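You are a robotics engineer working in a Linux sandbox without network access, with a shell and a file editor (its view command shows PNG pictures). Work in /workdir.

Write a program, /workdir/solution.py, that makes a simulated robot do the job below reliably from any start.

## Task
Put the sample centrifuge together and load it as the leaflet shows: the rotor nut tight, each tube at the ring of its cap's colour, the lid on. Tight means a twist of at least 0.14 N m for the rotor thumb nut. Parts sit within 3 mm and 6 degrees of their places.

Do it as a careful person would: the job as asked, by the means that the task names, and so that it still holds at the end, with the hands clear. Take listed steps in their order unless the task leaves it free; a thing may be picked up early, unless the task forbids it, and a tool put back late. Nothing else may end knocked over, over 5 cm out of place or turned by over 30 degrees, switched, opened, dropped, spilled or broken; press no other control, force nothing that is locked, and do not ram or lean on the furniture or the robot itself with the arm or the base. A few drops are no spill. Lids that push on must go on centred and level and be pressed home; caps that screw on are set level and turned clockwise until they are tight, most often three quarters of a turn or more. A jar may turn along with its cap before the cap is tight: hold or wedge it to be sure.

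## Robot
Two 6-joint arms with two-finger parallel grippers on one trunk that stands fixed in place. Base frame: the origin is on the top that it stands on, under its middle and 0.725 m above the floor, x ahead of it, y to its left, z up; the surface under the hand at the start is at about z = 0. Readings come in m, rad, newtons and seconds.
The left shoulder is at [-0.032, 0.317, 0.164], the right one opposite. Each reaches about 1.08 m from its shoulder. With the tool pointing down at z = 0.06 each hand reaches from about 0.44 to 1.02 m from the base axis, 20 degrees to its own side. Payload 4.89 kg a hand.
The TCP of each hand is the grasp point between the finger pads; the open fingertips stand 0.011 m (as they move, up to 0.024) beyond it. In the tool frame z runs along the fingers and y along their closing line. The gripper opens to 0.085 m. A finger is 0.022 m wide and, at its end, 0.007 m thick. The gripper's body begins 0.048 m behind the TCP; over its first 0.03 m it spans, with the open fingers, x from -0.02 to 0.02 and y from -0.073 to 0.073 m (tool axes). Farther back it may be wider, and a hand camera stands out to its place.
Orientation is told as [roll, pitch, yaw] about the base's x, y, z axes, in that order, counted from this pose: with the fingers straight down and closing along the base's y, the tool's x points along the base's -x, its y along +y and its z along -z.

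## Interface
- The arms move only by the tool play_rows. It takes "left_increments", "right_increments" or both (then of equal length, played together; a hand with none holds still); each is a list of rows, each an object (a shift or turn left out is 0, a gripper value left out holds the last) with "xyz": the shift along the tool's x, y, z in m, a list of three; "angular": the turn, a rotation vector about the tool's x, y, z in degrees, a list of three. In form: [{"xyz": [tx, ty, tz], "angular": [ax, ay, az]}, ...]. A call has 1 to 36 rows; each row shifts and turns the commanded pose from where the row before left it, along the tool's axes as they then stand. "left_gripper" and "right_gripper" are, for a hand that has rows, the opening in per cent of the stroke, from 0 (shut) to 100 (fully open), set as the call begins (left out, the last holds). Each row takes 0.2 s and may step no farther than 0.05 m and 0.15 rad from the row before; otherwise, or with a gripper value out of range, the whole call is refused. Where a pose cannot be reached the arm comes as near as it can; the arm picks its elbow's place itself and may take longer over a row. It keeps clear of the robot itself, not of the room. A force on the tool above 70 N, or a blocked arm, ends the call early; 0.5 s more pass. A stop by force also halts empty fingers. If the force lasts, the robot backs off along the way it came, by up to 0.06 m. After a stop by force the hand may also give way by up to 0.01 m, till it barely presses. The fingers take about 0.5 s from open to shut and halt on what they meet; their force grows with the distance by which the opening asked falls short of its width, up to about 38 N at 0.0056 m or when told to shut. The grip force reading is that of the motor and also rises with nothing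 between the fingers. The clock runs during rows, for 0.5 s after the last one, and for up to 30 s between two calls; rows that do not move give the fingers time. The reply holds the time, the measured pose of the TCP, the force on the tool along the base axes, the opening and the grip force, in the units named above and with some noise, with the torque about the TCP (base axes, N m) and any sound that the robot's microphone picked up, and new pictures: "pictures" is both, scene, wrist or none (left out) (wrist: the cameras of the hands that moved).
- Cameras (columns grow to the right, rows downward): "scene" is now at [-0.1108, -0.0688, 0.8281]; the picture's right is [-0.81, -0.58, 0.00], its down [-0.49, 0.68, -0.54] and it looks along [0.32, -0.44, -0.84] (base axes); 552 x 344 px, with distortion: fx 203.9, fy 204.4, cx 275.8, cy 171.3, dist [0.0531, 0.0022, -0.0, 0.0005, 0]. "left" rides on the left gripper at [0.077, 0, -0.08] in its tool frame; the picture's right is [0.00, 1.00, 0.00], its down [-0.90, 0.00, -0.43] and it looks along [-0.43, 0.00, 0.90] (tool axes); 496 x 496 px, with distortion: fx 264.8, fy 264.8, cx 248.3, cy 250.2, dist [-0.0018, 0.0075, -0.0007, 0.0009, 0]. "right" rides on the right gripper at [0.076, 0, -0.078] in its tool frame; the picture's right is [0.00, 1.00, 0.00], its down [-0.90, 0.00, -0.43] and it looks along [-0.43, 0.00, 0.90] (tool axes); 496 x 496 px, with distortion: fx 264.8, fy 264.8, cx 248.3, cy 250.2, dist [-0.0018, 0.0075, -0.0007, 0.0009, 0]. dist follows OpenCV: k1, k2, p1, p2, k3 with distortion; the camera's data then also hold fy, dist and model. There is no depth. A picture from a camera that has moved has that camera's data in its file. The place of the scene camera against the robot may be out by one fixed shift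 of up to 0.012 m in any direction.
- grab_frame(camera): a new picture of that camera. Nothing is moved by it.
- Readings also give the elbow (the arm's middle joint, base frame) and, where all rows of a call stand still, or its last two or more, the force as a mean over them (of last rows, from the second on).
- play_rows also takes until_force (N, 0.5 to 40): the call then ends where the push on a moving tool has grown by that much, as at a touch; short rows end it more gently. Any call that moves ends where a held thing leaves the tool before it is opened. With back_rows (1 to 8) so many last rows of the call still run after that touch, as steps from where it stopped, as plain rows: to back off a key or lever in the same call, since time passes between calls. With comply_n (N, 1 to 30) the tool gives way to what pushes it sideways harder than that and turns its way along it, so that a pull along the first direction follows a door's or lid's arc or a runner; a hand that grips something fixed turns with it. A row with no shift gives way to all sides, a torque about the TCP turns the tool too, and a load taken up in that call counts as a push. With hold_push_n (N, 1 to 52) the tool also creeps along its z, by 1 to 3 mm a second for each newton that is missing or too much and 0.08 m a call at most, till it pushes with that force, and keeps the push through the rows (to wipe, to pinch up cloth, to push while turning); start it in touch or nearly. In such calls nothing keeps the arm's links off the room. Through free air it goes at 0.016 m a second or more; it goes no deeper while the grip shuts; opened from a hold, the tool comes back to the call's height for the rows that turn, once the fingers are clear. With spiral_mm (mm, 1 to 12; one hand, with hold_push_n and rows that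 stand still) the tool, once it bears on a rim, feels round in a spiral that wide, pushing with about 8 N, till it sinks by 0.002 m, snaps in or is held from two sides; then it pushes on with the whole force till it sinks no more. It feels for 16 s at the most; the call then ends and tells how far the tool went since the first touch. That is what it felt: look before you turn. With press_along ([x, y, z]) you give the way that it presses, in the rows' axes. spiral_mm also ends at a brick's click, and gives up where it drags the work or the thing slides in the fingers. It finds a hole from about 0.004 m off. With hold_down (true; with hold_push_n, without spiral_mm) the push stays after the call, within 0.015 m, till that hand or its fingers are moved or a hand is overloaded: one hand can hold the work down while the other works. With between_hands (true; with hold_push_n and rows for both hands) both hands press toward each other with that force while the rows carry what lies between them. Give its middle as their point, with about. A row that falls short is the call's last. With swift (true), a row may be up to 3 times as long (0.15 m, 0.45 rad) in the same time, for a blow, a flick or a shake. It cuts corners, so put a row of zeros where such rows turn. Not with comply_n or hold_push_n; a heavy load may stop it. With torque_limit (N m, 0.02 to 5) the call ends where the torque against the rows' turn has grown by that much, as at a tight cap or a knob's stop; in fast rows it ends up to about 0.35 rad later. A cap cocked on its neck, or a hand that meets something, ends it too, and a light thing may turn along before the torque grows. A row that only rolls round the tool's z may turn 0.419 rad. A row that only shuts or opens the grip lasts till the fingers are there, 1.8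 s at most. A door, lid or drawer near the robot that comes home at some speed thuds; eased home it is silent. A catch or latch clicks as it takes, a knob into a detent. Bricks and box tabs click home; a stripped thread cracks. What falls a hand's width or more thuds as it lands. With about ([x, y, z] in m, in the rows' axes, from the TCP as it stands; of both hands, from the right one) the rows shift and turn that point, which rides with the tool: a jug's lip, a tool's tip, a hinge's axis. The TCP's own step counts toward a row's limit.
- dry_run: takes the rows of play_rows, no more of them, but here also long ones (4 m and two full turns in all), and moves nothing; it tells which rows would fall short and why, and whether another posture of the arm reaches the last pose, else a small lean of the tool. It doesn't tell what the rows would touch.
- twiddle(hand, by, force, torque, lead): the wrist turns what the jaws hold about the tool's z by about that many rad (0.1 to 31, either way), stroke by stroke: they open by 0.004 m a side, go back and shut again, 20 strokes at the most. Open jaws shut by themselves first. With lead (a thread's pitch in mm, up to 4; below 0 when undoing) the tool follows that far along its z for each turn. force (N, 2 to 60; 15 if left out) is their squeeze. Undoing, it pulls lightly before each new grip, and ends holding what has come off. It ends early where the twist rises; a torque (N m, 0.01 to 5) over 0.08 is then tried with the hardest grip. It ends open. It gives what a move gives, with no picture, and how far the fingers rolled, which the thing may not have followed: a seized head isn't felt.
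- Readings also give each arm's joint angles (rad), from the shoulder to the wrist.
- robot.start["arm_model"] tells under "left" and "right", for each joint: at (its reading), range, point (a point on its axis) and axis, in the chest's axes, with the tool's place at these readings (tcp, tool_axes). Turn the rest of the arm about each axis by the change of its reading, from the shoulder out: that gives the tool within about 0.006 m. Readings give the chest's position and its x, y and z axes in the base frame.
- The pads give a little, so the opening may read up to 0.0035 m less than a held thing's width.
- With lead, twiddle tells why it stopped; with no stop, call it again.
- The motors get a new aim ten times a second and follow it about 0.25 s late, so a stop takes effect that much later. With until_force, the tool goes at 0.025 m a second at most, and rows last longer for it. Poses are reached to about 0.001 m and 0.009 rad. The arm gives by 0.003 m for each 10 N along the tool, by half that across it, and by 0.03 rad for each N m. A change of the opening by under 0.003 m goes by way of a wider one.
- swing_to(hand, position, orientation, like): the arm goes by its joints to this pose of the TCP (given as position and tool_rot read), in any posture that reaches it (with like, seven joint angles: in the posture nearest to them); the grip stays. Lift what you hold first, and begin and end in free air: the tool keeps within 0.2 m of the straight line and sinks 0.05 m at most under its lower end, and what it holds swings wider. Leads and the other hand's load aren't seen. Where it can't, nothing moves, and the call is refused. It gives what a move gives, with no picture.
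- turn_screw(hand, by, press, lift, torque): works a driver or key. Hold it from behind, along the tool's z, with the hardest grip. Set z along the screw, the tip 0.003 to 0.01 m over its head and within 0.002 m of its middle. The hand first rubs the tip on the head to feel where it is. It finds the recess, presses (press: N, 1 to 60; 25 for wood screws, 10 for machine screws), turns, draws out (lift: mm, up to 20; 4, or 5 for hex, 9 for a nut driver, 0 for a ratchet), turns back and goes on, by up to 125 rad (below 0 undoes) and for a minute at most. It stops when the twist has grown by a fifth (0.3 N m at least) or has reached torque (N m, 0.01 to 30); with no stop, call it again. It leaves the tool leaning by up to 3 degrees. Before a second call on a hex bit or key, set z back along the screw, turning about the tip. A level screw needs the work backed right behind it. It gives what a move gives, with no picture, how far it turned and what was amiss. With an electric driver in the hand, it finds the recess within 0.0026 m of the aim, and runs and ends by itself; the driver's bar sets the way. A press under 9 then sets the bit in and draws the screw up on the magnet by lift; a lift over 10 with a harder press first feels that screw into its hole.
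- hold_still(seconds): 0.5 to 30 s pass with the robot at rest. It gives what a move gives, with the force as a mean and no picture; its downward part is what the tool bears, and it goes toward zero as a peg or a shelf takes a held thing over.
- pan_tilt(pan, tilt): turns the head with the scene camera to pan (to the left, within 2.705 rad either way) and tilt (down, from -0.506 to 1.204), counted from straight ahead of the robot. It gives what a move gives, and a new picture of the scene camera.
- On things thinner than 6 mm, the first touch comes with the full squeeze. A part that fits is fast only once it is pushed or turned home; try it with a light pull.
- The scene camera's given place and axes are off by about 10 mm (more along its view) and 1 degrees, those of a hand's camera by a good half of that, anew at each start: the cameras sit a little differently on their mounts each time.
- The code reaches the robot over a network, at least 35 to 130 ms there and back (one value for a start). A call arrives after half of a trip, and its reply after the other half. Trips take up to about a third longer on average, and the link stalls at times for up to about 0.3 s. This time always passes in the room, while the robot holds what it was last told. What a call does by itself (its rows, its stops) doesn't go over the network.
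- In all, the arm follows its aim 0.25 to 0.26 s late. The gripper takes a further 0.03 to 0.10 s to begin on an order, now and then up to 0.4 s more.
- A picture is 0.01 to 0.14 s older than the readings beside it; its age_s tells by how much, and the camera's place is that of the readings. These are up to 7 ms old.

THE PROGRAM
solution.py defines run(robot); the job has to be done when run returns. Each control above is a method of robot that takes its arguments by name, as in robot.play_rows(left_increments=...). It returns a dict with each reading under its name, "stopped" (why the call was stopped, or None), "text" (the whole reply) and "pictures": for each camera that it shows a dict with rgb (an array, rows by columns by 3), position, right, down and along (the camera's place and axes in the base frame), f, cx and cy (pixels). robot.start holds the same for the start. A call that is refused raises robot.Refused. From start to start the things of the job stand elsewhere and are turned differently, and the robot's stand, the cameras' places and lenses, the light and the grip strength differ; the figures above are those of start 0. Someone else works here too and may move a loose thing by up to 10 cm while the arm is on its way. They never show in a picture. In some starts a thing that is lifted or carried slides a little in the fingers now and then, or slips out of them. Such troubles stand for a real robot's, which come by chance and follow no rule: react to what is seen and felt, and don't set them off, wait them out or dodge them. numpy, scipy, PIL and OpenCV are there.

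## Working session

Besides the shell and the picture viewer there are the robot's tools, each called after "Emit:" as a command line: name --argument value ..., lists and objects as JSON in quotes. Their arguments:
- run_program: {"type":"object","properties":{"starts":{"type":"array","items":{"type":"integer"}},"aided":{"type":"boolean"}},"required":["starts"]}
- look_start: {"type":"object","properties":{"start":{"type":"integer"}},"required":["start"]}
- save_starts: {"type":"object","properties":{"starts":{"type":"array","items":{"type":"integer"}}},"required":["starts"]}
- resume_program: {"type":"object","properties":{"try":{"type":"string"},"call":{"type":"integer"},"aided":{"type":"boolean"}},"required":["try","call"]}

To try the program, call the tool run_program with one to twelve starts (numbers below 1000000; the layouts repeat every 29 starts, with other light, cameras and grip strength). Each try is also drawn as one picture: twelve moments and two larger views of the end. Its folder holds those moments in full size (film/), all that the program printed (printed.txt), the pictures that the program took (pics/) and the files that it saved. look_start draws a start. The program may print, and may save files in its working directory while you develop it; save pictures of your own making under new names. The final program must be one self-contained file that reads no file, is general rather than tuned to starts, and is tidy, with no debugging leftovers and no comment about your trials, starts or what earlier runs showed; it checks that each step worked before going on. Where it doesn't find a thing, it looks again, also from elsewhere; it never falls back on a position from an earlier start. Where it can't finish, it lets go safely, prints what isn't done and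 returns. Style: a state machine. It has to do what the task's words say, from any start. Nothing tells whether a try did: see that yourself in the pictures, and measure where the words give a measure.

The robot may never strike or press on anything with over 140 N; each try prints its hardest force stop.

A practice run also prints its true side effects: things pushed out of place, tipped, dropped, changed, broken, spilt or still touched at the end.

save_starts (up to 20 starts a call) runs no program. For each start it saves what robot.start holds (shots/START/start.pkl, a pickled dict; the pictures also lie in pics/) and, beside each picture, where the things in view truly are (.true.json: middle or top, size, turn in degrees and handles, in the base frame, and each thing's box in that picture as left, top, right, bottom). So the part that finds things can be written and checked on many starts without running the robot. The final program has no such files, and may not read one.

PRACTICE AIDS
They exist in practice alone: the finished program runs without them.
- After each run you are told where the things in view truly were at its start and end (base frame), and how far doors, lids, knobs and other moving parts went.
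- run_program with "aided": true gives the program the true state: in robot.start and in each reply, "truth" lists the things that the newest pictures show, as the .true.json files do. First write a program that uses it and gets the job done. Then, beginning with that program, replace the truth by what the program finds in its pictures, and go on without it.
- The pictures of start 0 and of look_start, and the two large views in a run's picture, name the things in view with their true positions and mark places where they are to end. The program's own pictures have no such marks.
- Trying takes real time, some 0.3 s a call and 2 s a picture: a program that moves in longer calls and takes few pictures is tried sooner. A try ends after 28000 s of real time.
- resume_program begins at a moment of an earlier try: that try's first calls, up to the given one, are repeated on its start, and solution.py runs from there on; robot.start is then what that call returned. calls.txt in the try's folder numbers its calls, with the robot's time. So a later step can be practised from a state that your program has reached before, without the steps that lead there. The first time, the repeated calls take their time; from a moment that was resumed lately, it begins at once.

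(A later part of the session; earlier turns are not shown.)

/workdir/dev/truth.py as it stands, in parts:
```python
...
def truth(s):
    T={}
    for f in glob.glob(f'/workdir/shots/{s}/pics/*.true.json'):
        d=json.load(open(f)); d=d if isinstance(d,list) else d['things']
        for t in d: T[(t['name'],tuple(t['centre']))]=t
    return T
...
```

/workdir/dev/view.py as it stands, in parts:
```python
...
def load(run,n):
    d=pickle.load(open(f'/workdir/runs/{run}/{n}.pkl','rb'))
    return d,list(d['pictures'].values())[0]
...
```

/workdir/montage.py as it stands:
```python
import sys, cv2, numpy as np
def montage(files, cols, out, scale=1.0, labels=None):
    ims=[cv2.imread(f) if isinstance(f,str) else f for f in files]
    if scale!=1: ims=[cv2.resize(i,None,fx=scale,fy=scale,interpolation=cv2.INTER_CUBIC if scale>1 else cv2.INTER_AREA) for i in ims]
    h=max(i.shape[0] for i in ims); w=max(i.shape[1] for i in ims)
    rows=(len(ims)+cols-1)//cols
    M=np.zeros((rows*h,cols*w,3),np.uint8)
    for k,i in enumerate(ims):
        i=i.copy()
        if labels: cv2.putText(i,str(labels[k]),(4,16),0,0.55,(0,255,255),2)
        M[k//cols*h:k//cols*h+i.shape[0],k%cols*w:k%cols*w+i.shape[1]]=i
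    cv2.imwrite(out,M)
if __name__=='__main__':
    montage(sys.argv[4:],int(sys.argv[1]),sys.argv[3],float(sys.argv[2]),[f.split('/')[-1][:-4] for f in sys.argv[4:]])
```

```bash
cd /workdir; cat src/d_room.py src/f_scout.py
```

```text
# ---------------------------------------------------------------- the room and the moves through it

class Trouble(Exception):
    """A step did not work out."""


class NoWay(Trouble):
    """A move was not begun, as no safe way was found for it."""


class Room:
    """What the arms must keep clear of."""
    POLE = np.vstack([chain((0, 0, 0), (0, 0, 0.18), 0.05, 5), chain((0, 0, 0.2), (-0.05, 0, 0.9), 0.035, 14)])

    def __init__(self):
        self.wall = -0.5            # y of the wall at the bench's right end
        self.back = 0.62            # x of the wall behind the bench; leaflets lean on it
        self.clutter = 0.16         # what is not mapped stays below this
        self.base = None
        self.things = []
        self.nooks = []             # points known to lie in front of the leaflets

    def add(self, thing):
        self.things.append(thing)
        self.nooks.append(thing.xy + (thing.kind.radius + 0.015, 0))

    def remove(self, thing):
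        if thing in self.things:
            self.things.remove(thing)

    def wall_gap(self, balls):
        x, y, z, radius = balls.T
        foot = np.full(len(balls), self.back - 0.235)
        for nook in self.nooks:
            if nook[0] > self.back - 0.235:
                foot = np.where(np.abs(y - nook[1]) < 0.11, np.maximum(foot, nook[0]), foot)
        leaflets = np.maximum((foot - x) * 0.81 + z * 0.59, z - 0.27)
        return float((np.minimum(np.minimum(y - self.wall, self.back + 0.02 - x), leaflets) - radius).min())

    def thing_gap(self, balls, skip=()):
        things = [thing for thing in (self.base, *self.things) if thing and thing not in skip]
        if not things or not len(balls):
            return 1.0
        x, y, radius, top = np.array([row for thing in things for row in thing.cylinders()]).T
        side = np.hypot(balls[:, :1] - x, balls[:, 1:2] - y) - radius
        above = balls[:, 2:3] - top
        gaps = np.where((side > 0) & (above > 0), np.hypot(side, above), np.maximum(side, above))
        return float((gaps - balls[:, 3:]).min())


class Rig:
    """The robot with its newest readings, its commanded poses and safe moves."""
    SAFE = 0.008        # the least gap that a planned pose may leave

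    def __init__(self, robot, room):
        self.robot, self.room = robot, room
        self.readings = dict(robot.start)
        self.arms = {hand: Arm(hand, robot.start["arm_model"][hand]) for hand in HANDS}
        self.aim = {hand: self.frame(hand) for hand in HANDS}
        self.mounts = {hand: np.zeros(6) for hand in HANDS}
        self.loads = {hand: np.empty((0, 4)) for hand in HANDS}
        self.rests = {hand: self.rest_poses(self.arms[hand]) for hand in HANDS}
        self.stops = {hand: min(0.26, self.housing_angle(hand) - 0.02) for hand in HANDS}

    @staticmethod
    def other(hand):
        return HANDS[hand == "left"]

    @staticmethod
    def rest_poses(arm):
        """Poses high over the bench, to wait in or to pass through, each with its balls."""
        rests = []
        for angle, radius, z in itertools.product(np.radians(np.arange(-150, 151, 15)),
                                                  (0.3, 0.42, 0.55), (0.36, 0.5, 0.62)):
            pose = Pose(point(arm.foot + radius * heading(angle), z), angle)
            body = arm.body(pose)
            if body and pose.p[0] > -0.2:
                rests.append((pose, body.balls))
        return rests

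    # readings

    def frame(self, hand):
        turn = Rotation.from_euler("xyz", self.readings[f"{hand}_tool_rot"]).as_matrix()
        return Place(np.array(self.readings[f"{hand}_position"], float), turn @ Pose(UP).axes)

    def pose(self, hand):
        _, pitch, yaw = self.readings[f"{hand}_tool_rot"]
        return Pose(np.array(self.readings[f"{hand}_position"], float), yaw, pitch)

    def width(self, hand):
        return self.readings[f"{hand}_width"]

    def force(self, hand):
        return np.array(self.readings[f"{hand}_force"], float)

    def housing_angle(self, hand):
        """How far the shoulder housing points from straight ahead toward the other arm."""
        return math.pi / 2 + self.arms[hand].side * self.readings[f"{hand}_joint angles"][0]

    def balls(self, hand):
        """The balls of an arm as it stands, with its load."""
        arm, pose = self.arms[hand], self.pose(hand)
        body = arm.body(pose, self.width(hand))
        return np.vstack([arm.column, body.balls if body else placed(arm.HAND, pose),
                          placed(self.loads[hand], pose)])

    def view_of(self, hand, reply):
        return View(reply["pictures"][hand], self.mounts[hand], self.frame(hand), self.width(hand), hand,
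                    self.screens(hand, self.pose(hand)))

    def screens(self, hand, pose):
        """Balls for those parts of the robot that may hide the bench from a hand in this pose."""
        arm = self.arms[hand]
        body = arm.body(pose)
        return np.vstack([arm.column, self.balls(self.other(hand)), Room.POLE, *([body.shoulder] if body else [])])

    # plain moves

    def call(self, control, hand, /, **arguments):
        """Run a control; after a stop the commanded pose is the measured one."""
        reply = getattr(self.robot, control)(**arguments)
        self.readings.update(reply)
        if reply["stopped"] or control != "play_rows" or {"hold_push_n", "comply_n"} & set(arguments):
            self.aim[hand] = self.frame(hand)
        return reply

    def play(self, hand, poses, opening=None, rest=0, **options):
        """Play one row to each pose, then rest for some rows. Returns the last reply."""
        position, axes = self.aim[hand]
        steps = []
        for pose in poses:
            turn = Rotation.from_matrix(axes.T @ pose.axes).as_rotvec()
            shift = axes.T @ (pose.p - position)
            position, axes = pose.p, pose.axes
            steps.append(({"xyz": shift.tolist(), "angular": np.degrees(turn).tolist()}, (position, axes)))
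        steps += [({}, (position, axes))] * rest
        if opening is not None:
            options[f"{hand}_gripper"] = float(np.clip(100 * opening / STROKE, 0, 100))
        pictures = options.pop("pictures", "none")
        while True:
            batch, steps = steps[:36], steps[36:]
            self.aim[hand] = batch[-1][1]
            options[f"{hand}_increments"] = [row for row, _ in batch]
            reply = self.call("play_rows", hand, pictures="none" if steps else pictures, **options)
            if reply["stopped"] or not steps:
                return reply

    def line(self, hand, goal, step=0.03):
        """Poses along the straight line from the commanded pose to the goal."""
        position, axes = self.aim[hand]
        yaw = math.atan2(-axes[0, 1], axes[1, 1])
        start = np.array([*position, yaw, math.atan2(axes[2, 0], -axes[2, 2])])
        end = np.array([*goal.p, yaw + wrap(goal.yaw - yaw), goal.pitch])
        count = math.ceil(max(np.linalg.norm(goal.p - position) / step, np.linalg.norm((end - start)[3:]) / 0.1, 1))
        return [Pose(row[:3], *row[3:]) for row in np.linspace(start, end, count + 1)[1:]]

    def slide(self, hand, goal, step=0.03, **options):
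        return self.play(hand, self.line(hand, goal, step), **options)

    def settle(self, hand, goal):
        """Go to a pose close by, and once more by what the arm fell short of it."""
        self.slide(hand, goal, 0.01, rest=2)
        miss = goal.p - self.pose(hand).p
        if np.linalg.norm(miss[:2]) > 0.0005:
            self.slide(hand, goal.shifted(np.clip(0.8 * miss, -0.002, 0.002)), rest=2)
        return self.aim[hand][0] - goal.p

    def look(self, hand, opening=None):
        """A picture of the hand's camera, with the arm at rest."""
        return self.view_of(hand, self.play(hand, [], opening, rest=2, pictures="wrist"))

    # planned moves

    def housing_free(self, hand, body):
        """Whether the shoulder housing, which hangs as low as the bowl's lip, misses the centrifuge."""
        arm = self.arms[hand]
        if self.stops:
            return wrap(arm.side * bearing(body.aside) - math.pi / 2) + math.pi / 2 > self.stops[hand]
        offset = self.room.base.place.origin - arm.foot
        along, across = offset @ body.aside, abs(np.cross(offset, body.aside)[2])
        return along < 0 or math.hypot(max(along - 0.194, 0), max(across - 0.018, 0)) > 0.0838

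    def gap(self, hand, pose, opening=STROKE, load=None, skip=(), low=False, others=None):
        """The smallest gap that this pose leaves.

        The fingers and the load may touch the things in skip; with low, they may near the bench.
        """
        arm, room = self.arms[hand], self.room
        body = arm.body(pose, opening)
        if body is None or not self.housing_free(hand, body):
            return -1.0
        load = placed(self.loads[hand] if load is None else load, pose)
        ends, middle = np.vstack([body.fingers, load]), np.vstack([body.links, body.hand])
        balls = np.vstack([body.shoulder, middle, ends])
        high = middle if low else np.vstack([middle, ends])
        if others is None:
            others = self.arms[self.other(hand)].column
        return min(room.wall_gap(balls[:len(balls) - low * len(load)]), room.thing_gap(middle),
                   room.thing_gap(body.shoulder, [room.base]), room.thing_gap(ends, skip) + 0.008 * low,
                   float((high[:, 2] - high[:, 3]).min()) - room.clutter + 0.015,
                   arm.self_gap(body, load) - 0.008, ball_gap(balls, np.vstack([others, Room.POLE])) - 0.008)

    def route(self, hand, goal, opening, others):
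        """Poses to the goal that leave a safe gap, or close to an end the gap that this end leaves."""
        arm, start = self.arms[hand], self.pose(hand)

        def gap(pose):
            return self.gap(hand, pose, opening, others=others)

        def clear(pose, least):
            near = [end_gap - 0.003 for end, end_gap in ends if np.linalg.norm(pose.p - end.p) < 0.1]
            return gap(pose) >= max(min([least, *near]), -0.9)

        def lifted(pose, z):
            return pose.at_height(max(pose.p[2], z))

        ends = [(end, gap(end)) for end in (start, goal)]
        detours = sorted((pose for pose, _ in self.rests[hand]),
                         key=lambda via: np.linalg.norm(via.p - start.p) + np.linalg.norm(via.p - goal.p))
        direct = [[]] + [[lifted(start, z), lifted(goal, z)] for z in (0.2, 0.25, 0.3, 0.36, 0.44)]
        around = [[lifted(start, z), via, lifted(goal, z)] for via in detours[:50] for z in (0.3, 0.2)]
        for least, plans in ((0.03, direct), (0.02, direct), (0.02, around), (self.SAFE, direct + around)):
            for plan in plans:
                stops = [start, *plan, goal]
                path = [pose for a, b in zip(stops, stops[1:]) for pose in arm.sweep(a, b)]
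                if all(clear(pose, least) for pose in path):
                    return path
        return None

    def rest_clear_of(self, hand, balls):
        """Rest poses of a hand that are clear of the room and of these balls, nearest first."""
        here = self.pose(hand).p
        for pose, own in sorted(self.rests[hand], key=lambda rest: np.linalg.norm(rest[0].p - here)):
            if ball_gap(own, balls) > 0.045 and self.gap(hand, pose) > 0.025:
                yield pose

    def swept(self, hand, poses, opening=STROKE):
        bodies = [self.arms[hand].body(pose, opening) for pose in poses]
        return np.vstack([self.arms[hand].column] + [body.balls for body in bodies if body]
                         + [placed(self.loads[hand], pose) for pose in poses])

    def make_way(self, hand, poses, opening=STROKE):
        """Move the other arm, if it is in the way of these poses. Returns whether they are free."""
        other, needed = self.other(hand), self.swept(hand, poses, opening)
        if ball_gap(self.balls(other)[len(self.arms[other].column):], needed) > 0.035:
            return True
        for pose in itertools.islice(self.rest_clear_of(other, np.vstack([needed, self.balls(hand)])), 6):
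            path = self.route(other, pose, self.width(other), self.balls(hand))
            if path:
                self.follow(other, path)
                return True
        return False

    def follow(self, hand, path, opening=None, **options):
        reply = self.play(hand, self.line(hand, path[0], 0.045) + path[1:], opening, **options)
        if reply["stopped"] or np.linalg.norm(self.pose(hand).p - path[-1].p) > 0.01:
            self.aim[hand] = self.frame(hand)
            raise Trouble(f"the {hand} arm did not arrive: {reply['stopped'] or 'it fell short'}")
        return reply

    def travel(self, hand, goal, opening=None, then=(), **options):
        """Go to a pose through free air; the other arm first makes way, also for the poses that follow."""
        other = self.other(hand)
        width = self.width(hand) if opening is None else max(opening, self.width(hand))
        path = self.route(hand, goal, width, self.arms[other].column)
        if path is None:
            raise NoWay(f"no way for the {hand} arm")
        if not self.make_way(hand, [*path[::2], goal, *then], width):
            self.step_aside(hand, [goal, *then], width)
            path = self.route(hand, goal, width, self.balls(other))
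            if path is None:
                raise NoWay(f"the {other} arm is in the way")
        return self.follow(hand, path, opening, **options)

    def step_aside(self, hand, poses, opening):
        """Draw this arm back so that the other one can get out of the way of these poses."""
        if self.make_way(hand, poses, opening):
            return
        others = self.balls(self.other(hand))
        homes = sorted(self.rest_clear_of(hand, others), key=lambda pose: self.arms[hand].side * pose.p[1])
        for home in [pose for pose in homes if pose.p[0] > 0.25][:10]:
            path = self.route(hand, home, opening, others)
            if path:
                self.follow(hand, path)
                break
        if not self.make_way(hand, poses, opening):
            raise NoWay(f"the {self.other(hand)} arm cannot make way")

    def look_from(self, hand, pose, opening=None, then=()):
        reply = self.travel(hand, pose, opening, then, rest=2, pictures="wrist")
        return self.view_of(hand, reply)



# ---------------------------------------------------------------- searching the bench

LENS_AXIS = np.array([-0.43, 0.0, 0.9026])
LENS_DOWN = np.array([-0.9026, 0.0, -0.43])


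def aimed_at(target, distance, yaw, pitch):
    """The tool pose whose camera has the target in the middle of its picture."""
    pose = Pose(np.asarray(target, float), yaw, pitch)
    return pose.shifted(-pose.axes @ (LENS + distance * LENS_AXIS))


def eye_of(pose):
    return pose.p + pose.axes @ LENS


class Scout:
    """Looks for parts, each time from the camera pose that shows most of what is still unknown."""

    def __init__(self, rig):
        self.rig, self.room = rig, rig.room
        self.hands = list(HANDS)        # those whose cameras can be trusted
        self.views = []
        self.cells = grid(np.arange(0.0, 0.61, 0.02), np.arange(-1.2, 0.73, 0.02), 0.02).reshape(-1, 3)
        self.posts = []
        for hand, x, y, yaw in itertools.product(HANDS, (0.12, 0.22, 0.32, 0.42), np.arange(-1.0, 0.65, 0.1),
                                                 np.radians(np.arange(-180, 180, 45))):
            pose = Pose(np.array([x, y, 0.29]), yaw, 0.25)
            if rig.arms[hand].body(pose):
                self.posts.append((hand, pose, self.sight(pose, self.cells)))

    @staticmethod
    def sight(pose, points):
        """How well each point shows from this pose, from 0 to 1, if nothing is in between."""
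        local = (points - pose.p) @ pose.axes - LENS
        depth = np.maximum(local @ LENS_AXIS, 1e-3)
        across, down = np.abs(local[:, 1]) / depth, local @ LENS_DOWN / depth
        framed = (across < 0.82) & (down > -0.82) & ((down < 0.08) | (down < 0.5) & (across < 0.24))
        return (framed * np.clip((0.58 - np.linalg.norm(local, axis=1)) / 0.2, 0, 0.8)).astype(np.float32)

    def interest(self, xy, radius):
        """Weights of the bench's cells: 1 round this point, and less farther off."""
        distance = np.linalg.norm(self.cells[:, :2] - xy, axis=1)
        return np.where(distance < radius, 1.0, 0.2 * (radius / np.maximum(distance, radius)) ** 2)

    def next_view(self, unseen, doubts, views):
        """Take the most telling picture and lower the weights in unseen by what it showed.

        A doubtful thing counts where the pose shows it from another side than the views did.
        """
        rig, room = self.rig, self.room
        unseen[self.cells[:, 1] < room.wall + 0.02] = 0
        tops = np.array([thing.place.at(thing.kind.height * UP) for thing in doubts]).reshape(-1, 3)
        eyes = [np.array([view.eye for view in views if view.shows(top[None])]).reshape(-1, 3) for top in tops]
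        tall = [(*thing.xy, 0.05, 0.09) for thing in (room.base, *room.things) if thing and thing.kind.radius > 0.08]

        def gain(pose, sight, screens=np.empty((0, 4))):
            eye = eye_of(pose)
            fresh = [not (np.linalg.norm(earlier - eye, axis=1) < 0.13).any() for earlier in eyes]
            return float(sight @ unseen + 40 * (self.sight(pose, tops) * ~hidden(eye, tops, screens)) @ fresh)

        choices = []
        for hand, pose, sight in sorted(self.posts, key=lambda post: -gain(*post[1:])):
            if len(choices) < 40 and hand in self.hands and rig.gap(hand, pose) > 0.025:
                screens = rig.screens(hand, pose)
                sight = sight * ~hidden(eye_of(pose), self.cells, np.vstack([screens, *tall]))
                choices.append((gain(pose, sight, screens), hand, pose, sight))
        for _, hand, pose, sight in sorted(choices, key=lambda choice: -choice[0])[:8]:
            try:
                self.views.append(rig.look_from(hand, pose, STROKE))
            except NoWay:
                continue
            unseen *= 1 - sight
            return self.views[-1]
        raise Trouble("no viewpoint can be reached")

    def search(self, wanted, unseen, limit, views=(), accept=lambda thing: True):
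        """Take up to limit pictures, till the wanted number of each kind is sure. Returns the best finds."""
        views = [view for view in views if view.hand in self.hands]
        sightings = {kind: [(view, find(view, kind)) for view in views] for kind in wanted}
        for taken in itertools.count():
            found = [thing for kind, count in wanted.items()
                     for thing in list(filter(accept, fuse(sightings[kind], kind)))[:count]]
            doubts = [thing for thing in found if not thing.sure]
            if taken == limit or len(found) - len(doubts) == sum(wanted.values()):
                return found
            views.append(self.next_view(unseen, doubts, views))
            for kind in wanted:
                sightings[kind].append((views[-1], find(views[-1], kind)))

    def poses_round(self, hand, target, count, pitches=(0.55, 0.2, -0.2)):
        """Reachable poses that show the target from directions as different as may be."""
        rig, arm, choices = self.rig, self.rig.arms[hand], []
        rim = target + circle(0.07, 0.0, 6)
        for yaw, pitch in itertools.product(np.radians(np.arange(-180, 180, 15)), pitches):
            for distance in (0.2, 0.23, 0.26, 0.3, 0.34):
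                pose = aimed_at(target, distance, yaw, pitch)
                if rig.gap(hand, pose) > 0.022 and not hidden(eye_of(pose), rim, np.vstack(
                        [arm.body(pose).shoulder, Room.POLE, *(each.column for each in rig.arms.values())])).any():
                    choices.append((pose, 1 - 2 * (distance - 0.2)))
                    break
        chosen = []

        def novelty(index):
            pose, nearness = choices[index]
            turns = [math.hypot(wrap(pose.yaw - other.yaw), 2 * (pose.pitch - other.pitch)) for other in chosen]
            return nearness * min(turns, default=1 + abs(arm.body(pose).roll) / 6)

        while choices and len(chosen) < count:
            chosen.append(choices.pop(max(range(len(choices)), key=novelty))[0])
        return sorted(chosen, key=lambda pose: arm.body(pose).roll)

    def views_round(self, hand, target, count, **options):
        views = []
        for pose in self.poses_round(hand, target, count, **options):
            try:
                views.append(self.rig.look_from(hand, pose, STROKE))
            except NoWay:
                continue
        return views

    def calibrate(self, hand, rotor):
        """Find how the hand's camera sits on its mount, from pictures of the rotor. Returns whether it worked."""
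        views = self.views_round(hand, rotor.at(0.008 * UP), 5)
        self.views += views
        mount = mount_from(views, rotor)
        if mount is None:
            return False
        self.rig.mounts[hand] = mount
        for view in self.views:
            if view.hand == hand:
                view.remount(mount)
        return True

    def spindle(self, hand):
        """The centrifuge's place, its x along the tang, from pictures taken straight over it."""
        guess = self.room.base.place
        views = self.views_round(hand, guess.at(0.11 * UP), 2, pitches=(0.445,))
        if not views:
            raise Trouble("the spindle cannot be looked at")
        middle = fit(views, BASE, guess, (0.003, 0.003, 0.001, 0, 0, 0), reaches=(7, 4, 2.5)).place.origin
        fits = [fit(views, BASE, Place.upright(middle, middle[2], yaw), (0.001, 0.001, 0.001, 0, 0, 0.1))
                for yaw in np.radians(np.arange(0, 180, 6))]
        best = max(fits, key=lambda each: each.match)
        if best.match < 0.5:
            raise Trouble("the spindle is not where it seemed to be")
        return best.place
```

```bash
cd /workdir; cat dev/h.py dev/e1.py dev/truth.py dev/load.py; cat dev/m8.py; ls shots | tr '\n' ' '; cat shots/2/pics/*scene*.true.json | head -c 2500
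```

```text
import pickle
np.set_printoptions(precision=4,suppress=True,linewidth=160)
def P(x,y,z,yaw=0,pitch=0): return Pose(np.array([x,y,z],float),math.radians(yaw),math.radians(pitch))
class X:
    def __init__(s,robot,wall=-0.58):
        s.room=Room(); s.room.wall=wall; s.room.leaflet_foot=0.48; s.rig=Rig(robot,s.room); s.robot=robot
    def say(s,tag,h,rep,text=False):
        r=s.rig; p=r.pose(h)
        print(tag,p.p,'yaw %.1f pit %.1f'%(math.degrees(p.yaw),math.degrees(p.pitch)),'w',r.width(h),'F',rep[h+'_force'],'T',rep[h+'_ft_torque'],(rep['stopped'] or '')[:90])
        if text: print('   ',' | '.join(l for l in rep['text'].split('\n') if not l.startswith(('left_','right_','chest','head','time','truth')))[:600])
    def snap(s,name,h):
        rep=s.rig.play(h,[],rest=2,pictures='wrist')
        pickle.dump({'pictures':rep['pictures'],'tool':s.rig.frame(h),'w':s.rig.width(h),'truth':rep.get('truth')},open(name+'.pkl','wb'))
        cv2.imwrite(name+'.png',rep['pictures'][h]['rgb'][...,::-1])
        return rep
    def pick(s,h,g,w0,w1=0,up=0.1):
        r=s.rig
        r.travel(h,g.shifted(-0.08*g.axes[:,2]),w0)
        rep=r.slide(h,g,0.015,rest=2); s.say('at',h,rep)
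        rep=r.play(h,[],w1,rest=4); s.say('shut',h,rep)
        rep=r.slide(h,g.shifted(up*UP),0.015,rest=3); s.say('up',h,rep)
def run(robot):
    x=X(robot); r=x.rig; h='right'
    x.room.things+=[Thing('base',np.array([.33,-.04]),.09,.155),Thing('lid',np.array([.512,.222]),.09,.1)]
    r.slide(h,P(.33,-.04,.25,0))
    x.pick(h,P(.432,-.204,.075,0),0.055,up=0.17)
    x.snap('bucket_held',h)
    r.travel(h,P(.3775,-.0395,.21,0)); x.snap('bucket_above',h)
    for dx,dy in ((0,0),(1.5,0),(-1.5,0),(2.5,0),(-2.5,0),(0,1.5),(0,-1.5),(0,2.5),(0,-2.5),(4,0),(0,4)):
        r.slide(h,P(.3775+dx/1e3,-.0395+dy/1e3,.192,0),rest=2)
        rep=r.slide(h,P(.3775+dx/1e3,-.0395+dy/1e3,.172,0),0.004,until_force=3); p=r.pose(h).p
        print((dx,dy),np.round((p-[.3775,-.0395,0])*1e3,1),rep[h+'_force'],bool(rep['stopped']))
        r.slide(h,r.pose(h).at_height(.192))
    r.slide(h,P(.3775,-.0395,.192,0),rest=2)
    rep=r.slide(h,P(.3775,-.0395,.125,0),0.004,until_force=3); x.say('in',h,rep)
    r.play(h,[],0.038,rest=3); r.slide(h,P(.3775,-.0395,.22,0)); x.snap('bucket_in',h)
    x.pick(h,P(.331,-.208,.108,-80+90+90),0.04,up=0.15)
    x.snap('tube_held',h)
    r.travel(h,P(.3775,-.0395,.24,0)); x.snap('tube_above',h)
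    for dx,dy in ((0,0),(2,0),(-2,0),(3.5,0),(0,2),(0,-2),(0,3.5),(5,0)):
        r.slide(h,P(.3775+dx/1e3,-.0395+dy/1e3,.228,0),rest=2)
        rep=r.slide(h,P(.3775+dx/1e3,-.0395+dy/1e3,.2,0),0.004,until_force=3); p=r.pose(h).p
        print((dx,dy),np.round((p-[.3775,-.0395,0])*1e3,1),rep[h+'_force'],bool(rep['stopped']))
        r.slide(h,r.pose(h).at_height(.228))
    x.snap('tube_held2',h)
    r.slide(h,P(.3775,-.0395,.228,0),rest=2)
    rep=r.slide(h,P(.3775,-.0395,.15,0),0.004,until_force=3); x.say('in',h,rep)
    r.play(h,[],0.03,rest=3); r.slide(h,P(.3775,-.0395,.25,0)); x.snap('tube_in',h)
    h='left'
    x.pick(h,P(.512,.222,.102,-90),0.055,up=0.15)
    x.snap('lid_held',h)
    r.travel(h,P(.33,-.04,.28,-90)); x.snap('lid_above',h)
    rep=r.slide(h,P(.33,-.04,.18,-90),0.004,until_force=4); x.say('lid',h,rep,1)
    rep=r.play(h,[],rest=8,hold_push_n=15); x.say('press',h,rep,1)
    r.play(h,[],0.055,rest=3); r.slide(h,P(.33,-.04,.28,-90)); x.snap('lid_on',h)
import json,glob,sys
def truth(s):
    T={}
    for f in glob.glob(f'/workdir/shots/{s}/pics/*.true.json'):
        d=json.load(open(f)); d=d if isinstance(d,list) else d['things']
        for t in d: T[(t['name'],tuple(t['centre']))]=t
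    return T
if __name__=='__main__':
    for (n,c),t in truth(int(sys.argv[1])).items(): print(n,c,{k:v for k,v in t.items() if k not in('name','centre','box')})
import pickle,glob,sys,os
for f in sorted(glob.glob('/workdir/src/[a-z]*_*.py')): exec(compile(open(f).read(),f,'exec'))
sys.path.insert(0,'/workdir')
from montage import montage
np.set_printoptions(precision=4,suppress=True,linewidth=160)
def surveys():
    for f in sorted(glob.glob('/workdir/runs/00[89]_start*/log.pkl'),key=lambda f:int(f.split('start')[1].split('/')[0])):
        log,T,wall=pickle.load(open(f,'rb'))
        yield int(f.split('start')[1].split('/')[0]),[(h,View(p,None,tool,op)) for h,p,tool,op,tr in log],T,wall
def bgr(v): return np.clip((v.rgb if hasattr(v,'rgb') else v)[...,::-1]*128,0,255).astype(np.uint8)
from fit0 import *
import json
ims=[];sc=150
for s in range(29):
    d=pickle.load(open(f'/workdir/shots/{s}/start.pkl','rb')); p=d['pictures']['scene']
    x,y=np.meshgrid(np.arange(0.85,-0.15,-1/sc),np.arange(0.6,-1.3,-1/sc),indexing='ij')
    X=np.stack([x,y,0*x],-1).reshape(-1,3); u=proj(p,np.zeros(6),X).reshape(*x.shape,2).astype(np.float32)
    im=cv2.remap(p['rgb'][:,:,::-1],u[...,0],u[...,1],cv2.INTER_LINEAR)
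    hsv=cv2.cvtColor(im,cv2.COLOR_BGR2HSV); ok=hsv[...,2]>5
    wall=(hsv[...,1]>150)&ok; rows=(x[:,0]>0)&(x[:,0]<0.65)
    fr=wall[rows].mean(0); gr=((hsv[...,1]<70)&ok)[rows].mean(0)
    sco=np.cumsum(gr*0.3-fr); k=sco.argmax(); cv2.line(im,(k,0),(k,200),(0,0,255))
    print(s,round(y[0,k],2),end=' | ')
    ims.append(im)
montage(ims,6,'/workdir/m.png',1,list(range(29)))
0 1 10 11 12 13 14 15 16 17 18 19 2 20 21 22 23 24 25 26 27 28 3 4 5 6 7 8 9 {"time_s": 0.0, "things": [{"name": "rotor", "centre": [0.288, 0.197, 0.013], "size": [0.132, 0.132, 0.026], "yaw": -65.0, "tilt": 0, "foot_top_z": [0.0, 0.026], "box": [202, 170, 234, 200]}, {"name": "clamp washer", "centre": [0.073, 0.195, 0.005], "size": [0.032, 0.03, 0.009], "yaw": -7.0, "tilt": 0, "foot_top_z": [0.0, 0.009], "box": [213, 233, 222, 243]}, {"name": "red capped tube", "centre": [0.351, -0.329, 0.056], "size": [0.02, 0.02, 0.1], "yaw": -80.0, "tilt": 0, "foot_top_z": [0.006, 0.106], "box": [338, 146, 347, 157]}, {"name": "steel bucket", "centre": [0.46, -0.414, 0.032], "size": [0.028, 0.027, 0.063], "yaw": 77.0, "tilt": 0, "foot_top_z": [0.0, 0.063], "box": [347, 128, 357, 140]}, {"name": "blue capped tube", "centre": [0.331, -0.208, 0.056], "size": [0.02, 0.02, 0.1], "yaw": -80.0, "tilt": 0, "foot_top_z": [0.006, 0.106], "box": [311, 153, 318, 164]}, {"name": "steel bucket", "centre": [0.297, -0.529, 0.032], "size": [0.028, 0.027, 0.063], "yaw": -165.0, "tilt": 0, "foot_top_z": [0.0, 0.063], "box": [383, 157, 396, 169]}, {"name": "yellow capped tube", "centre": [0.338, -0.249, 0.056], "size": [0.02, 0.02, 0.1], "yaw": -80.0, "tilt": 0, "foot_top_z": [0.006, 0.106], "box": [320, 150, 328, 162]}, {"name": "steel bucket", "centre": [0.432, -0.204, 0.032], "size": [0.028, 0.027, 0.063], "yaw": 124.0, "tilt": 0,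 "foot_top_z": [0.0, 0.063], "box": [304, 137, 311, 150]}, {"name": "red capped tube", "centre": [0.365, -0.41, 0.056], "size": [0.02, 0.02, 0.1], "yaw": -80.0, "tilt": 0, "foot_top_z": [0.006, 0.106], "box": [355, 141, 366, 153]}, {"name": "blue capped tube", "centre": [0.345, -0.289, 0.056], "size": [0.02, 0.02, 0.1], "yaw": -80.0, "tilt": 0, "foot_top_z": [0.006, 0.106], "box": [329, 148, 337, 160]}, {"name": "steel bucket", "centre": [0.11, -0.061, 0.032], "size": [0.028, 0.027, 0.063], "yaw": -90.0, "tilt": 0, "foot_top_z": [0.0, 0.063], "box": [281, 212, 289, 223]}, {"name": "yellow capped tube", "centre": [0.358, -0.37, 0.056], "size": [0.02, 0.02, 0.1], "yaw": -80.0, "tilt": 0, "foot_top_z": [0.006, 0.106], "box": [347, 143, 356, 155]}, {"name": "dome lid", "centre": [0.512, 0.222, 0.05], "size": [0.177, 0.177, 0.1], "yaw": -90.0, "tilt": 0, "foot_top_z": [0.0, 0.1], "box": [188, 116, 232, 157]}, {"name": "rotor thumb nut", "centre": [0.213, 0.38, 0.008], "size": [0.032, 0.03, 0.016], "yaw": 34.0, "tilt": 0, "foot_top_z": [0.0, 0.016], "box": [165, 202, 175, 211]}, {"name": "centrifuge leaflet", "centre": [0.581, -0.164, 0.133]
```

View /workdir/start0/pics/000_scene.png

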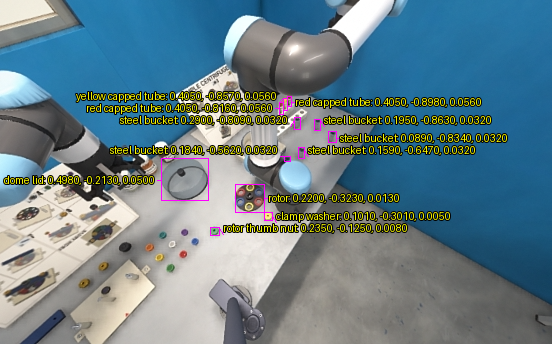

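```bash
cd /workdir; ls runs/018_start2 runs/018_start2/film runs/009_start9 runs/009_start9/pics; cat runs/018_start2/printed.txt | tail -40; ls runs/018_start2/../
```

```text
runs/009_start9:
calls.txt
film
film.png
log.pkl
pics
printed.txt
solution.py

runs/009_start9/pics:
000_left.json
000_left.png
000_right.json
000_right.png
000_scene.json
000_scene.png
001_right.json
001_right.png
003_right.json
003_right.png
004_left.json
004_left.png
006_right.json
006_right.png
007_left.json
007_left.png
009_right.json
009_right.png
010_left.json
010_left.png
012_right.json
012_right.png
016_left.json
016_left.png
017_left.json
017_left.png
019_left.json
019_left.png
022_left.json
022_left.png
024_left.json
024_left.png
027_right.json
027_right.png
030_right.json
030_right.png
031_right.json
031_right.png
033_right.json
033_right.png
034_right.json
034_right.png

runs/018_start2:
bucket_above.pkl
bucket_above.png
bucket_held.pkl
bucket_held.png
bucket_in.pkl
bucket_in.png
calls.txt
film
film.png
lid_above.pkl
lid_above.png
lid_held.pkl
lid_held.png
lid_on.pkl
lid_on.png
pics
printed.txt
solution.py
tube_above.pkl
tube_above.png
tube_held.pkl
tube_held.png
tube_held2.pkl
tube_held2.png
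tube_in.pkl
tube_in.png

runs/018_start2/film:
00_242s.png
01_255s.png
02_269s.png
03_284s.png
04_299s.png
05_315s.png
06_315s.png
07_332s.png
08_351s.png
09_372s.png
10_392s.png
11_396s.png
at [ 0.4319 -0.2037  0.0757] yaw -0.2 pit -0.1 w 0.0553 F [0.1, -0.4, 0.0] T [-0.01, -0.04, 0.01] 
shut [ 0.4315 -0.2037  0.0759] yaw -0.2 pit -0.1 w 0.0279 F [0.0, -0.7, -0.4] T [0.04, 0.03, -0.01] 
up [ 0.4318 -0.2043  0.246 ] yaw -0.2 pit -0.2 w 0.0279 F [1.0, 0.0, -0.3] T [0.0, 0.01, 0.01] 
(0, 0) [  0.5   0.3 180.9] [-0.2, 0.3, -0.1] True
(1.5, 0) [  1.3   0.1 181.2] [0.0, 0.5, -0.3] True
(-1.5, 0) [ -1.6  -0.7 182.3] [1.0, 0.0, 0.9] True
(2.5, 0) [  2.6   0.7 182.1] [0.0, 0.2, 1.2] True
(-2.5, 0) [ -1.9  -0.1 182.8] [0.8, 0.7, 0.2] True
(0, 1.5) [ -0.5   1.2 171.4] [0.8, -0.4, -1.0] False
(0, -1.5) [ -0.4  -1.1 172.1] [0.4, 0.0, -0.7] False
(0, 2.5) [ -0.3   2.1 181.4] [1.1, -0.4, -0.2] True
(0, -2.5) [ -0.1  -1.9 172.6] [-0.2, 0.3, -0.3] False
(4, 0) [  3.6   0.4 184.4] [-0.6, 0.0, 0.0] True
(0, 4) [  0.    3.8 172.1] [0.2, 0.2, -0.2] False
in [ 0.3777 -0.04    0.1344] yaw -0.1 pit -0.3 w 0.0279 F [1.3, 0.9, 0.7] T [0.02, 0.01, -0.01] stopped in row 17 (right hand): the force on the tool changed by as much as was asked; the
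at [ 0.3315 -0.2069  0.1085] yaw 99.8 pit 0.0 w 0.0395 F [1.3, 0.0, -0.9] T [0.02, 0.01, -0.02] 
shut [ 0.3316 -0.2068  0.108 ] yaw 99.8 pit 0.0 w 0.0204 F [-0.2, -0.1, 0.5] T [0.02, -0.01, 0.03] 
up [ 0.3313 -0.2075  0.2578] yaw 99.8 pit 0.0 w 0.0204 F [-0.2, 0.2, 0.6] T [0.02, -0.03, -0.04] 
(0, 0) [  0.3   0.9 199.6] [0.0, 0.2, -0.9] False
(2, 0) [  2.    1.1 199.1] [-0.1, -0.3, -0.9] False
(-2, 0) [ -1.5   0.5 198.7] [0.5, 0.1, -0.2] False
(3.5, 0) [  2.7   0.3 199.8] [-1.4, 0.0, -0.8] True
(0, 2) [  1.1   2.1 200. ] [0.0, 1.0, -0.5] False
(0, -2) [  1.1  -1.7 201. ] [0.3, -0.2, -0.4] False
(0, 3.5) [  1.1   4.1 200.5] [0.1, 0.4, -0.7] False
(5, 0) [  5.2   0.9 212.2] [-1.2, -0.6, -0.2] True
in [ 0.3782 -0.0396  0.163 ] yaw -0.4 pit -0.3 w 0.0204 F [-0.3, 0.9, 1.5] T [0.0, 0.05, -0.01] stopped in row 19 (right hand): the force on the tool changed by as much as was asked; the
at [0.5123 0.2224 0.1027] yaw -90.0 pit 0.1 w 0.0547 F [-0.6, 0.4, -0.5] T [0.02, 0.0, 0.03] 
shut [0.5122 0.2224 0.1029] yaw -90.0 pit 0.1 w 0.0282 F [-1.0, 0.6, 1.6] T [-0.21, 0.12, -0.02] 
up [0.5126 0.2227 0.2524] yaw -90.0 pit 0.1 w 0.0282 F [0.3, -0.3, -1.9] T [0.02, 0.01, 0.04] 
lid [ 0.331  -0.0393  0.1979] yaw -90.0 pit 0.1 w 0.0282 F [0.6, 0.1, -1.0] T [-0.06, -0.09, -0.03] stopped in row 23 (left hand): the force on the tool changed by as much as was asked; the 
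    left joints allow a turn about the tool's z of: [2.269, -3.84] | stopped in row 23 (left hand): the force on the tool changed by as much as was asked; the commanded pose now lies on the row's line, as far along as the tool got
press [ 0.331  -0.0396  0.1978] yaw -89.9 pit 0.0 w 0.0282 F [1.4, 2.4, 13.6] T [0.24, 0.46, -0.08] 
    left joints allow a turn about the tool's z of: [2.269, -3.84]
002_start1
004_start2
005_start2
006_start2
007_start2
008_start0
008_start17
009_start1
009_start11
009_start13
009_start19
009_start20
009_start21
009_start22
009_start23
009_start3
009_start4
009_start5
009_start9
010_start1
011_start1
012_start23
012_start4
012_start9
013_start2
014_start2
015_start2
016_start2
017_start2
018_start2
```

```bash
cd /workdir; ls runs/013_start2 runs/014_start2 | tr '\n' ' '; python3 montage.py 4 0.75 m.png runs/018_start2/bucket_held.png runs/018_start2/bucket_above.png runs/018_start2/bucket_in.png runs/018_start2/tube_held.png runs/018_start2/tube_above.png runs/018_start2/tube_in.png runs/018_start2/lid_held.png runs/018_start2/lid_above.png runs/018_start2/lid_on.png $(ls runs/013_start2/*.png runs/014_start2/*.png | grep -v film | head -7)
```

```text
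runs/013_start2: calls.txt film film.png pics printed.txt rotor_above.pkl rotor_above.png rotor_held.pkl rotor_held.png rotor_in.pkl rotor_in.png rotor_touch.pkl rotor_touch.png solution.py  runs/014_start2: calls.txt film film.png nut_above.pkl nut_above.png nut_held.pkl nut_held.png nut_touch.pkl nut_touch.png pics printed.txt rotor_on.pkl rotor_on.png solution.py washer_above.pkl washer_above.png washer_held.pkl washer_held.png washer_on.pkl washer_on.png washer_touch.pkl washer_touch.png 
```

```bash
cd /workdir; cat > dev/table.py <<'E'
import sys; sys.path.insert(0,'/workdir/dev')
from truth import truth
import pickle
for s in range(29):
    T=truth(s); d={}
    for (n,c),t in T.items(): d.setdefault(n,[]).append(c)
    f=lambda n:' '.join('%d,%d'%(c[0]*100,c[1]*100) for c in d.get(n,[]))
    tubes=[c for n in d if 'tube' in n and 'rack' not in n for c in d[n]]
    st=pickle.load(open(f'/workdir/shots/{s}/start.pkl','rb'))
    base=[n for n in d if 'centrifuge' in n and 'leaf' not in n]
    print(s,'B',' '.join(f(n) for n in base),'R',f('rotor'),'W',f('clamp washer'),'N',f('rotor thumb nut'),'L',f('dome lid'),'b',f('steel bucket'),'T',('%d,%d..%d,%d(%d)'%(*[v*100 for v in min(tubes,key=lambda c:c[1])[:2]],*[v*100 for v in max(tubes,key=lambda c:c[1])[:2]],len(tubes)) if tubes else ''))
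print(sorted({n for s in range(29) for n,c in truth(s)}))
E
python3 dev/table.py
```

```text
0 B  R 22,-32 W 10,-30 N 23,-12 L 49,-21 b 28,-80 18,-56 47,-75 8,-83 19,-86 15,-64 T 40,-89..40,-69(6)
1 B  R 16,-20 W 17,-34 N 28,-8 L 43,-20 b 35,-85 14,-53 16,-85 46,-68 48,-58 48,-80 T 33,-78..38,-58(6)
2 B 33,-4 R 28,19 W 7,19 N 21,38 L 51,22 b 46,-41 29,-52 43,-20 11,-6 T 36,-41..33,-20(6)
3 B  R 17,23 W  N 17,36 L 38,26 b 8,0 36,-23 20,-29 19,-17 40,-36 22,-39 T 30,-33..27,-13(6)
4 B  R 14,-26 W 26,-11 N 29,-3 L 48,-16 b 50,-85 31,-74 16,-68 8,-76 T 37,-80..37,-60(6)
5 B  R 5,14 W 23,22 N 20,29 L 44,28 b 41,-2 40,-30 12,-2 13,-9 38,-23 T 31,-34..31,-13(6)
6 B  R 25,23 W 15,-8 N 40,38 L 48,24 b 29,-45 46,-8 46,-32 14,-17 43,-40 19,-27 T 34,-34..39,-14(6)
7 B  R 21,22 W 12,9 N 19,36 L 45,25 b 12,-11 42,-7 45,-42 5,-14 41,-26 40,-18 T 31,-34..29,-14(6)
8 B  R 18,22 W 33,41 N 34,22 L 53,26 b 18,-31 19,7 45,-16 11,-5 46,-22 41,-40 T 38,-33..36,-13(6)
9 B  R 18,-8 W 33,-17 N 23,6 L 49,-4 b 41,-51 18,-51 6,-65 15,-28 43,-61 39,-80 T 32,-68..34,-48(6)
10 B  R 22,16 W 19,30 N 34,22 L 51,25 b 12,-16 47,-29 45,-20 47,-14 44,-35 T 36,-43..33,-23(7)
11 B  R 30,-12 W 14,-5 N 22,2 L 51,-11 b 47,-40 18,-30 30,-75 18,-54 T 33,-67..33,-47(6)
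12 B  R 28,15 W 24,35 N 6,25 L 50,21 b 48,7 45,-26 46,-9 33,-49 48,-18 50,-41 T 37,-41..36,-20(6)
13 B  R 19,23 W 20,36 N 27,35 L 44,33 b 15,-28 14,-7 18,10 46,-11 41,-33 45,-22 T 33,-36..33,-15(6)
14 B  R 21,16 W 8,29 N 19,37 L 43,20 b 14,4 34,-29 42,-23 29,-51 47,-39 T 28,-42..28,-22(6)
15 B  R 20,17 W 24,38 N 32,31 L 48,19 b 44,-26 45,-19 21,-44 44,-41 17,-36 14,-8 T 36,-38..37,-17(6)
16 B  R 21,17 W 22,32 N 29,29 L 47,21 b 16,-14 53,-42 42,-19 10,-17 18,-43 43,-36 T 37,-41..36,-20(6)
17 B  R 5,15 W 24,20 N 30,37 L 46,24 b 42,2 10,-9 38,-27 39,-13 14,-2 10,-15 T 28,-35..28,-15(6)
18 B  R 27,23 W 37,33 N 30,33 L 51,27 b 46,-5 47,1 18,-25 48,-19 31,-27 10,-4 T 36,-34..36,-13(6)
19 B  R 24,21 W 9,26 N 25,34 L 47,26 b 8,3 25,-21 9,-14 40,-26 13,-2 40,-16 T 31,-34..31,-13(6)
20 B  R 30,-28 W 51,-43 N 37,-15 L 52,-28 b 14,-52 19,-75 14,-90 21,-99 12,-60 53,-95 T 37,-92..35,-72(6)
21 B  R 26,10 W 12,19 N 34,25 L 51,9 b 47,-36 20,-27 45,-48 42,-27 T 36,-49..36,-28(7)
22 B 33,-44 R 28,-22 W  N 29,-9 L 52,-12 b 48,-53 41,-65 44,-60 T 32,-83..35,-62(6)
23 B  R 26,-27 W 28,-11 N 49,-15 L 48,-32 b 37,-96 9,-85 17,-99 7,-72 T 34,-88..33,-68(7)
24 B  R 18,16 W 20,29 N 52,32 L 44,17 b 49,4 13,-4 31,9 19,-1 13,-9 15,-22 T 35,-43..35,-22(6)
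25 B  R 28,21 W 11,24 N 22,34 L 49,25 b 17,10 42,-30 17,-24 47,-1 48,-25 T 33,-36..35,-15(6)
26 B  R 17,21 W 18,34 N 28,29 L 45,29 b 13,-20 38,-22 9,-25 38,-28 41,-41 42,-9 T 29,-35..28,-15(6)
27 B  R 22,-32 W 10,-29 N 23,-19 L 44,-27 b 14,-58 12,-75 14,-84 17,-63 19,-75 T 33,-93..38,-73(6)
28 B  R 17,16 W 15,37 N 48,32 L 48,17 b 43,-43 15,-4 19,-16 16,-10 18,-23 23,-45 T 33,-38..35,-18(6)
['blue capped tube', 'bucket holder', 'centrifuge base', 'centrifuge leaflet', 'clamp washer', 'cocoa jar', 'dome lid', 'lentils jar', 'red capped tube', 'rice jar', 'rotor', 'rotor thumb nut', 'steel bucket', 'tube holder', 'yellow capped tube']
```

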